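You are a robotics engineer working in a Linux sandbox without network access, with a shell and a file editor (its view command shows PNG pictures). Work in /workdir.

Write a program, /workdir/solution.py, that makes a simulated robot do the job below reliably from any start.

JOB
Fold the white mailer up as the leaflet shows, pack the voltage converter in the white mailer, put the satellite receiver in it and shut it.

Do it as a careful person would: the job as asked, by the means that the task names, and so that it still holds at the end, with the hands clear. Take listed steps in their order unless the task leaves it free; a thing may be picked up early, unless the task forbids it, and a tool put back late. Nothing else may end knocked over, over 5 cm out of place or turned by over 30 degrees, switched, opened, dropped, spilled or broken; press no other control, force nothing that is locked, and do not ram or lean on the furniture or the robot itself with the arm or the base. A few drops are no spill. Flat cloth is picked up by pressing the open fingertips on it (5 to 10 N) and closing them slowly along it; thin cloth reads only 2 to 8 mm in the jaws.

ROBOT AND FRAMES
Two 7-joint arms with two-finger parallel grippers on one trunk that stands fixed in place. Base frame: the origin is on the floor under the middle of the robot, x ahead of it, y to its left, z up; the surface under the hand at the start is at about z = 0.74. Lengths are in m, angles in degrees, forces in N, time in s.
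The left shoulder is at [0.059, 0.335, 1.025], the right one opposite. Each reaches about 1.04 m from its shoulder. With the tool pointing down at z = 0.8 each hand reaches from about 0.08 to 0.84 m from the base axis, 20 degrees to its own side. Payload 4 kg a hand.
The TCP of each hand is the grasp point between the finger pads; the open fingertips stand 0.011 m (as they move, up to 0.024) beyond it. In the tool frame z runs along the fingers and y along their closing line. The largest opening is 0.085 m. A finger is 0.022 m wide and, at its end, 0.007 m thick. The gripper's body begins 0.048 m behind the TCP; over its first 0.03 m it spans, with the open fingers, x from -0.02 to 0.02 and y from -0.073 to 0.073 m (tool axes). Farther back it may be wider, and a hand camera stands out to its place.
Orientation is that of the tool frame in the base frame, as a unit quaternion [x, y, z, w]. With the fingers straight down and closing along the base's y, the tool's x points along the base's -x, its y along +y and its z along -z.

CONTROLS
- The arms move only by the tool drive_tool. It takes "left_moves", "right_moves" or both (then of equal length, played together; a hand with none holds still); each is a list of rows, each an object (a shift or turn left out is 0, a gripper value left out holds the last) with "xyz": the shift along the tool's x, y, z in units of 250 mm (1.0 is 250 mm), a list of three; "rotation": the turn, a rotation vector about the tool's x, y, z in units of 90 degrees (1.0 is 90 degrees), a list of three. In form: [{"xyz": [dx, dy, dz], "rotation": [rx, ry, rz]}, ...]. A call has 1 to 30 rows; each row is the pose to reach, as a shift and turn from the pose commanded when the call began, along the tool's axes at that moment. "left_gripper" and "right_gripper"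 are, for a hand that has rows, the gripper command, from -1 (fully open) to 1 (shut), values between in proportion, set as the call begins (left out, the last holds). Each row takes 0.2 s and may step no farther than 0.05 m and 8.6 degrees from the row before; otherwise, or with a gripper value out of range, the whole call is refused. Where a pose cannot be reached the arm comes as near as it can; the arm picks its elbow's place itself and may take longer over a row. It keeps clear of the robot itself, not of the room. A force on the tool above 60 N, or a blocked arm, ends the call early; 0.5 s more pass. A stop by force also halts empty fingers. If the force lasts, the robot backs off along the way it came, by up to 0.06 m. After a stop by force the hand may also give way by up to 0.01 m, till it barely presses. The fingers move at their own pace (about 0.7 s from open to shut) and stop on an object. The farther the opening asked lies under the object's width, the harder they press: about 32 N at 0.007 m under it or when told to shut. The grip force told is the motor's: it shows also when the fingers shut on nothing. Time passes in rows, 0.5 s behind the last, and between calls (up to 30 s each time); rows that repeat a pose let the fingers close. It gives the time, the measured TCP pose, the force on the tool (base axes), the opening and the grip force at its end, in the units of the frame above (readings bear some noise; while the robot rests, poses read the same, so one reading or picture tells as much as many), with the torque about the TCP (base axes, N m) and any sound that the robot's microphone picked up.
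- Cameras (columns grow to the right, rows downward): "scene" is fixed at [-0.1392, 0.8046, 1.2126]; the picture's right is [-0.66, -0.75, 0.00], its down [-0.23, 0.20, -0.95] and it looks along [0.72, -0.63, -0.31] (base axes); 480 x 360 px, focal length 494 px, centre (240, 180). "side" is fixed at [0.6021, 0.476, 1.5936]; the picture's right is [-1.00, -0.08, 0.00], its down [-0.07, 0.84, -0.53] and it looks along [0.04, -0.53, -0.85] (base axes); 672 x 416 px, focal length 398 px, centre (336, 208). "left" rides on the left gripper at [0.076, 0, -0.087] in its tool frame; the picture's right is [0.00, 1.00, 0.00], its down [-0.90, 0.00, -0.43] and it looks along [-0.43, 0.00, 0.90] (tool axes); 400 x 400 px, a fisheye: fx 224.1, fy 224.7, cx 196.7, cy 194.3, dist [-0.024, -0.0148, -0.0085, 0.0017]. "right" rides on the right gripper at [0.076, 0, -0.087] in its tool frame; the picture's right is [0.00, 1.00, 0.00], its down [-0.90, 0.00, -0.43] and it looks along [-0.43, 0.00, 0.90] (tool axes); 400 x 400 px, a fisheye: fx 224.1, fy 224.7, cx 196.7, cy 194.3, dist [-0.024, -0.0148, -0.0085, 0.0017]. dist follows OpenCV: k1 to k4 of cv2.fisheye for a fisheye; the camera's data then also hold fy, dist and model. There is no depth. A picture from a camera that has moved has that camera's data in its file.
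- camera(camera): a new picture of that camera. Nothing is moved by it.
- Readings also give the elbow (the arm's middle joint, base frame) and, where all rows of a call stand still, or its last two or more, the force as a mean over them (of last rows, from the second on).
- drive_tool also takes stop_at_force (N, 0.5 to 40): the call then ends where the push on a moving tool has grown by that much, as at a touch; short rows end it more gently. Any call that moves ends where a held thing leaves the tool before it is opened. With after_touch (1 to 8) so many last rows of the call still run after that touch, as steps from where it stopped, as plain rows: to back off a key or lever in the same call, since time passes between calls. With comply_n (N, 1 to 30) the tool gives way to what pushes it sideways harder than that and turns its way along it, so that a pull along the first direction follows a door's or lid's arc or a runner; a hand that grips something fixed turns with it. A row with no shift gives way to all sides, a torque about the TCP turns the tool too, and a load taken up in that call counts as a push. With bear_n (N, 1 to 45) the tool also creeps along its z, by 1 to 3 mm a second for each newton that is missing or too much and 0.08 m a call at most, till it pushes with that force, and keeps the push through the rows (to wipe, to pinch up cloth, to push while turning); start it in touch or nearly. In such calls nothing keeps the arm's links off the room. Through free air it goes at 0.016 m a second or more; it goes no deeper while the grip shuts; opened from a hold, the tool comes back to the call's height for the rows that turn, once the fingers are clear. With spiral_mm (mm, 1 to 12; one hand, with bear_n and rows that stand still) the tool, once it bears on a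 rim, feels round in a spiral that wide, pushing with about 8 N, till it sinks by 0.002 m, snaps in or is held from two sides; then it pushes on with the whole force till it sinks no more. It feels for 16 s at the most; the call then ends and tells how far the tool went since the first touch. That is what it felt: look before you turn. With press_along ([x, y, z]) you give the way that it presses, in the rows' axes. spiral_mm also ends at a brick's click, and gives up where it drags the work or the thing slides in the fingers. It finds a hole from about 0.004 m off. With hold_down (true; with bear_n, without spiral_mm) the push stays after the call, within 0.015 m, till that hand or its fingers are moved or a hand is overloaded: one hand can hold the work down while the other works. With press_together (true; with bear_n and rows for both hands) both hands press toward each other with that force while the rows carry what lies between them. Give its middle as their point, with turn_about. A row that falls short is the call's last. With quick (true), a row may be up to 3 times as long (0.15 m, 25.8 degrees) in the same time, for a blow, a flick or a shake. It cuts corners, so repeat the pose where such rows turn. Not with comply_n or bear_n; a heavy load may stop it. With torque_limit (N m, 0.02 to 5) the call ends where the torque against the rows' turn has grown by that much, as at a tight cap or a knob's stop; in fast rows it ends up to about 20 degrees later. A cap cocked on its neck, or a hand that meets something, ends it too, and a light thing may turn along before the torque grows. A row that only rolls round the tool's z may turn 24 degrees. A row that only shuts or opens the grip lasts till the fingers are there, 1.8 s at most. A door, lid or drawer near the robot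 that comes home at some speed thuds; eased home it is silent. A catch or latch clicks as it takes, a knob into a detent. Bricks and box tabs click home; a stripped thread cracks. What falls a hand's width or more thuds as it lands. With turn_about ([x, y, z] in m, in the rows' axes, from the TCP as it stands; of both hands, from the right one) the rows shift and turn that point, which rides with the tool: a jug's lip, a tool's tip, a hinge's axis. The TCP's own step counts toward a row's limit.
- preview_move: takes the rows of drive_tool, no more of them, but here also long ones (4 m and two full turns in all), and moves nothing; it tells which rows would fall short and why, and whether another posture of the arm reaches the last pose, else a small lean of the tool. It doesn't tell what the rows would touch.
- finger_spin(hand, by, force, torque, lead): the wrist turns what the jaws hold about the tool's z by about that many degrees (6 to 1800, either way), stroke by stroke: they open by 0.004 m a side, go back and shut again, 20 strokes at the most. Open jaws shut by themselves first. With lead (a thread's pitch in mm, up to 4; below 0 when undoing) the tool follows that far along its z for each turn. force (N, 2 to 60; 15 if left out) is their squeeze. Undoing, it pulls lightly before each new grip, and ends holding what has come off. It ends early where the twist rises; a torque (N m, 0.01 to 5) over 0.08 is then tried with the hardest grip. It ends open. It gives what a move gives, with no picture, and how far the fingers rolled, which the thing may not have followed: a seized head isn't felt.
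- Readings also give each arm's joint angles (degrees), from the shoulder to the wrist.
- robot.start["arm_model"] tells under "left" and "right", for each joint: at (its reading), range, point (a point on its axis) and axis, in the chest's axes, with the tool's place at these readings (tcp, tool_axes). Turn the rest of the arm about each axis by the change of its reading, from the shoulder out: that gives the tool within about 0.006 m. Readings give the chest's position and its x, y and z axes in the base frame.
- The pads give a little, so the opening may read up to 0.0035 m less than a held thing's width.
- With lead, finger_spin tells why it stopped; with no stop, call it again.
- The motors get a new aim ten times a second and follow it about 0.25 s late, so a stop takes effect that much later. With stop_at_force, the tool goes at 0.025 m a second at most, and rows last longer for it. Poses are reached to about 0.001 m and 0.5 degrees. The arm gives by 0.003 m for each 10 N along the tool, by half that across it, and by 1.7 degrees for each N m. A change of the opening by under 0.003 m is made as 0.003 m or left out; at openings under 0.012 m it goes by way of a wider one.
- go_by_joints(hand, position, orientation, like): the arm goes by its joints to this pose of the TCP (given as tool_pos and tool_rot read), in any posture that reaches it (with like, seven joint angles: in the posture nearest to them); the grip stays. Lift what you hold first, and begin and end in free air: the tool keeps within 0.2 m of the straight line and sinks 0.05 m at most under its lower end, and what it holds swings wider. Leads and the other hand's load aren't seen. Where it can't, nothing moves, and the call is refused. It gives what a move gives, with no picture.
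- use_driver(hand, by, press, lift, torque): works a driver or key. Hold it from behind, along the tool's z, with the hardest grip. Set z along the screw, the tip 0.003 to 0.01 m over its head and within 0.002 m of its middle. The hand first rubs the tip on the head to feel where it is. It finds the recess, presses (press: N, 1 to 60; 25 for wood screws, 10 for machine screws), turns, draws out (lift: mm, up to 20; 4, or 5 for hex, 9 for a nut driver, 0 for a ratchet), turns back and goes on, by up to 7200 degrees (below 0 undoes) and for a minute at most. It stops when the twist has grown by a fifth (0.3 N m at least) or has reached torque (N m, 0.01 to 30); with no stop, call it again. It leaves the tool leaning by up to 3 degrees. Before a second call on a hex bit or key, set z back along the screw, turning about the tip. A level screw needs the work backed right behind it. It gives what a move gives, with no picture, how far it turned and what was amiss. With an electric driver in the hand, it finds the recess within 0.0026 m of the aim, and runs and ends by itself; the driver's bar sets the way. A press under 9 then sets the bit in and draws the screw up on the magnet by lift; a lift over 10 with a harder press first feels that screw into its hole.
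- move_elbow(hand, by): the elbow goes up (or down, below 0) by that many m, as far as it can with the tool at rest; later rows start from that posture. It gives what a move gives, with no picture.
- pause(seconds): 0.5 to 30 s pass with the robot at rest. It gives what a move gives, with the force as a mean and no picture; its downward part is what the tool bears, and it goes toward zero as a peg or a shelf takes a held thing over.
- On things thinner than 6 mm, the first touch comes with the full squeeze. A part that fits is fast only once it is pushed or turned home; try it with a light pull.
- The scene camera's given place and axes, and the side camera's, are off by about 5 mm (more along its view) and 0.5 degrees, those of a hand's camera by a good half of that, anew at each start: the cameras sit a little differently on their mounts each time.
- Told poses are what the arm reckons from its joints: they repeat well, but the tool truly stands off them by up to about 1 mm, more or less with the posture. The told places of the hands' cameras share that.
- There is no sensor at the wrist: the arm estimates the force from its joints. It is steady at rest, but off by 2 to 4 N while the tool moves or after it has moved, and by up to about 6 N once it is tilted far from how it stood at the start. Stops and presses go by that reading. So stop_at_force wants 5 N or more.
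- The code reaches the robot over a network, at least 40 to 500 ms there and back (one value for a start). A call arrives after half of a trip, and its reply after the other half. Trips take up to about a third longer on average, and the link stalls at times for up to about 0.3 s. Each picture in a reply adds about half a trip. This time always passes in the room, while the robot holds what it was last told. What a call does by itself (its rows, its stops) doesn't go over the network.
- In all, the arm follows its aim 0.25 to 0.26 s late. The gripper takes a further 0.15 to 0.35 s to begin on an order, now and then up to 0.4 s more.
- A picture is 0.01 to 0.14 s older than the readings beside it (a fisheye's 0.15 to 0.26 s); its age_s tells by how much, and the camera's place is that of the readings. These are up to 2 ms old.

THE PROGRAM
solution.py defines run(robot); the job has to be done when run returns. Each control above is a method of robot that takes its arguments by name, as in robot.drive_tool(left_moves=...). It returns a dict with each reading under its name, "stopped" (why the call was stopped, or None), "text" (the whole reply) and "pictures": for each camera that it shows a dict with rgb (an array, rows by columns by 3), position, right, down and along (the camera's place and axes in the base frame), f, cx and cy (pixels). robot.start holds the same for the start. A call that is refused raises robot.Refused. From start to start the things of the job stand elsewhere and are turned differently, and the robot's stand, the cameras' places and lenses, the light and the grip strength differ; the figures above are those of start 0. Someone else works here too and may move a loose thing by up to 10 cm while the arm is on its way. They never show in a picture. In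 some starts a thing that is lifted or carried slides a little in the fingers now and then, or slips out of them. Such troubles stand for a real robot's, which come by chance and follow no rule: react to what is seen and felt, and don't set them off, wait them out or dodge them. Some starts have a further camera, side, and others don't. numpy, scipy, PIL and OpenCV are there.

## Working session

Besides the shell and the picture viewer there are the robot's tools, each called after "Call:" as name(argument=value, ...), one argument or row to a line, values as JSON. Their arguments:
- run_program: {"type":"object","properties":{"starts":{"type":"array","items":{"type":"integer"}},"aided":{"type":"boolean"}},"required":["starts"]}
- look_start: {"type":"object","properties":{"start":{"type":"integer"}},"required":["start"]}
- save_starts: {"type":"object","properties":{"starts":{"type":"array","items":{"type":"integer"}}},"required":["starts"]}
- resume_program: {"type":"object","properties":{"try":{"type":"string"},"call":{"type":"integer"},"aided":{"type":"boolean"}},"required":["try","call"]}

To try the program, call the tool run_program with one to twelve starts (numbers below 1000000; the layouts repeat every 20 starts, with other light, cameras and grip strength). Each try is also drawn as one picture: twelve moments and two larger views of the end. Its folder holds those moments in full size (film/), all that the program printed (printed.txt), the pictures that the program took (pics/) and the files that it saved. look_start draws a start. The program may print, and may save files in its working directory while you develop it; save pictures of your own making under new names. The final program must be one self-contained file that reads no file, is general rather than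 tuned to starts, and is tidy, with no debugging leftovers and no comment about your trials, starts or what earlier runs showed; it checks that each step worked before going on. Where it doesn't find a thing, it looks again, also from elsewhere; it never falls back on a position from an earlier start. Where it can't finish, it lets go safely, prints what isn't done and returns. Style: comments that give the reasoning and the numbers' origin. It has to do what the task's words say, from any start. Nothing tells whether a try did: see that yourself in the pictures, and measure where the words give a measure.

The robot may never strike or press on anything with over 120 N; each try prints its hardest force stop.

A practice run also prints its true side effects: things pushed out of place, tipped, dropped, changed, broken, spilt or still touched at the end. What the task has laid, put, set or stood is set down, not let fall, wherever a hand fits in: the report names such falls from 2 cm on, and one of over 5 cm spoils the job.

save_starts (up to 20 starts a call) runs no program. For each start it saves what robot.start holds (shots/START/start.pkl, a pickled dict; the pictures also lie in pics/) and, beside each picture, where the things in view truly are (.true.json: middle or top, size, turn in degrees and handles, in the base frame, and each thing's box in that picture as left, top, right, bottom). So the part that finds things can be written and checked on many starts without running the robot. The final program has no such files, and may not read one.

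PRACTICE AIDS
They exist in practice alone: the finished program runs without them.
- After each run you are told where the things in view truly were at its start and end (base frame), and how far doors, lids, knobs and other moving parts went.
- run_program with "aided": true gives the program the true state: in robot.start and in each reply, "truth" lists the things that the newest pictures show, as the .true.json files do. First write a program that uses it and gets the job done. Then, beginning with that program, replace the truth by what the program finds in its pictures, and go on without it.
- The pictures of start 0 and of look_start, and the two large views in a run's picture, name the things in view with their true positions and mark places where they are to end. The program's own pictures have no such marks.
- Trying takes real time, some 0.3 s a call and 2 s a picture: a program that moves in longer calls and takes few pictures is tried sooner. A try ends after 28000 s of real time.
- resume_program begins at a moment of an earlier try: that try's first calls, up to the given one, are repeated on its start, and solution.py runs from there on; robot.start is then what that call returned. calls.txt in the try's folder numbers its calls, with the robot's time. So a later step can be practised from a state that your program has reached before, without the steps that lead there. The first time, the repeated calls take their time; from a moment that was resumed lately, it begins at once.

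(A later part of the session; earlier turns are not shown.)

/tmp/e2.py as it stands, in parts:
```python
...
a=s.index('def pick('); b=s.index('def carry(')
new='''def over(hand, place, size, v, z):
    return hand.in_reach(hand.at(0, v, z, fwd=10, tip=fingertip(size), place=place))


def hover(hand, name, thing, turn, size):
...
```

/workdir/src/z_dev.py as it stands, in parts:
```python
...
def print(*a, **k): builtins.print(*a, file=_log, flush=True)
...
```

View /workdir/v/a.png

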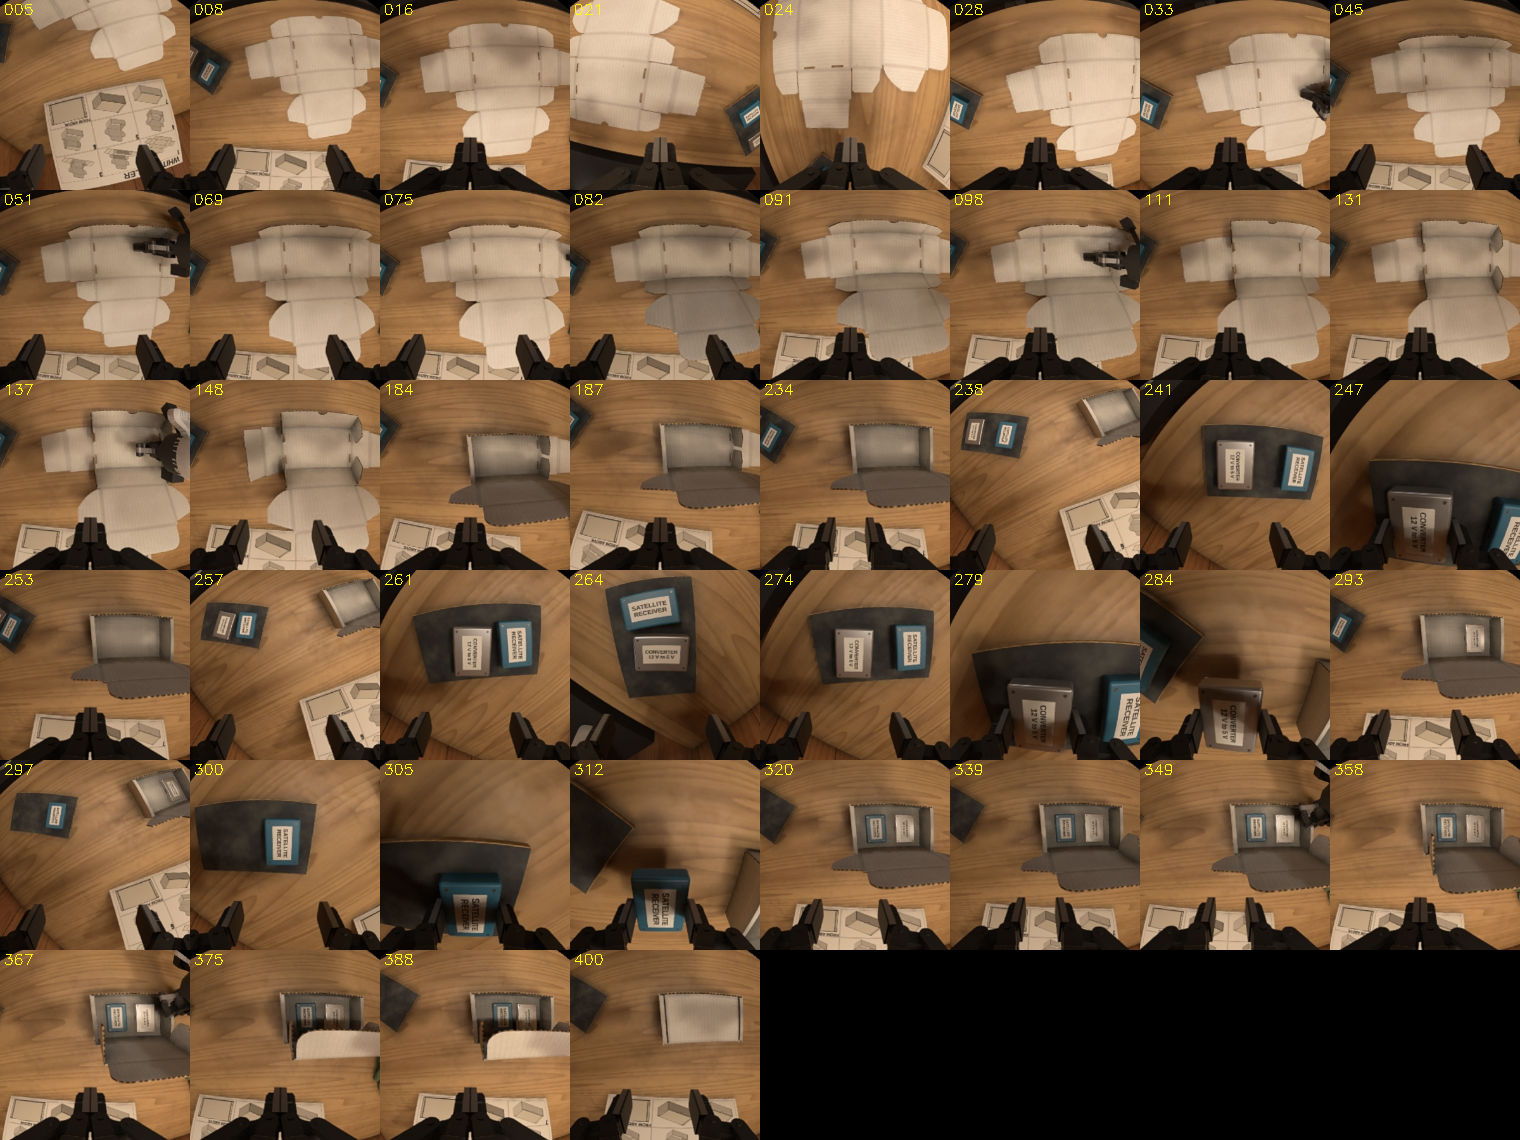

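```bash
cd /workdir && sed -n '/^def pick/,/^def lay_in/p' src/f_pack.py; for s in 113 114; do sed -n 198,222p runs/099_start$s/calls.txt | awk '{printf "%s:%s:%s ",$1,$2,substr($4,1,3)}'; echo; done; python - <<'E'
import cv2,numpy as np,glob
rows=[]
for s in (113,114):
    fs=[f for f in sorted(glob.glob(f'runs/099_start{s}/pics/*right.png')) if 239<=int(f.split('/')[-1][:3])<=264]
    print([f.split('/')[-1] for f in fs])
    ims=[]
    for f in fs[:5]:
        im=cv2.resize(cv2.imread(f),(300,300)); cv2.putText(im,f'{s} '+f.split('/')[-1][:3],(3,14),0,0.5,(0,255,255),1); ims.append(im)
    while len(ims)<5: ims.append(ims[0]*0)
    rows.append(np.hstack(ims))
cv2.imwrite('v/a.png',np.vstack(rows))
E
```

```text
def pick(hand, name, thing):
    """Takes a device across its width. Where the other leaves no room, first moves it off by its ends."""
    width, length = DEVICES[name]
    things = hover(hand, name, thing, 0, width)
    away = crowding(things, name)
    if away:
        thing = things[name].shifted(away, 0)
        place = facing(hover(hand, name, things[name], 90, length)[name], 90)
        z = take(hand, name, place, length)
        goal = Place(thing.x, thing.y, place.yaw)
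        hand.plan([over(hand, at, length, 0, z + up) for at, up in ((place, 4), (goal, 4), (goal, -1))], 10).go()
        hand.grip(85).wait(2).plan([over(hand, goal, length, 0, 100)], 20).go()
        things = hover(hand, name, thing, 0, width)
    place = facing(things[name])
    take(hand, name, place, width)
    if abs(off_centre(hand, name)) > 6:
        raise Upset(f'the {name} is not held by its middle')
    hand.carrying = True
    hand.plan([over(hand, place, width, 0, 52)], 20).go()


def carry(hand, name):
    """Brings a device beside the box, well clear of the lid's wing. It passes over the other device
    (30 mm) but stays under 50 mm, so that it comes to no harm if it slips out."""
    tip = fingertip(DEVICES[name][0])
    v = np.clip(hand.where()[1], -15, 120)
    hand.fly(*[hand.at(*key, 55, fwd=10, tip=tip) for key in ((255, v), (255, -15), (200, -15))]).go()


def lay_in(hand, name, u):
198:453.9:go_ 199:454.3:cam 200:456.1:dri 201:459.5:go_ 202:459.9:cam 203:461.9:dri 204:464.4:dri 205:466.2:dri 206:468.4:dri 207:468.9:cam 208:470.4:dri 209:472.3:dri 210:474.9:dri 211:476.6:dri 212:477.0:cam 213:477.5:cam 214:479.2:dri 215:481.8:dri 216:484.5:go_ 217:484.9:cam 218:486.6:dri 219:490.1:go_ 220:490.5:cam 221:492.2:dri 222:497.6:go_ 
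198:441.6:cam 199:443.1:dri 200:444.8:dri 201:446.7:go_ 202:447.0:cam 203:448.6:dri 204:455.6:go_ 205:455.9:cam 206:457.6:dri 207:459.2:dri 208:461.8:dri 209:464.9:dri 210:465.9:dri 211:466.1:cam 212:466.6:cam 213:468.1:dri 214:469.6:dri 215:471.6:go_ 216:471.8:cam 217:473.4:dri 218:480.6:go_ 219:480.9:cam 220:482.4:dri 221:487.4:go_ 222:487.7:cam 
['241_right.png', '247_right.png', '253_right.png', '257_right.png', '261_right.png', '264_right.png']
['239_right.png', '243_right.png', '250_right.png', '254_right.png', '258_right.png', '261_right.png']
```

View /workdir/v/a.png

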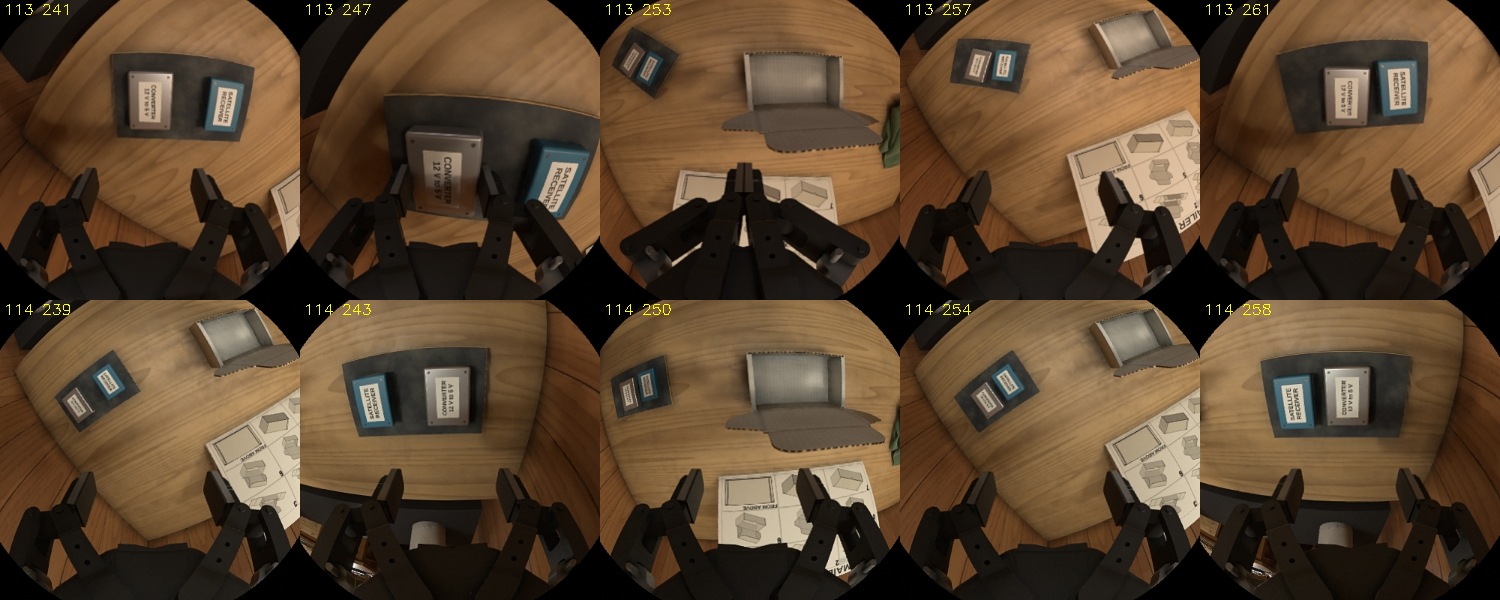

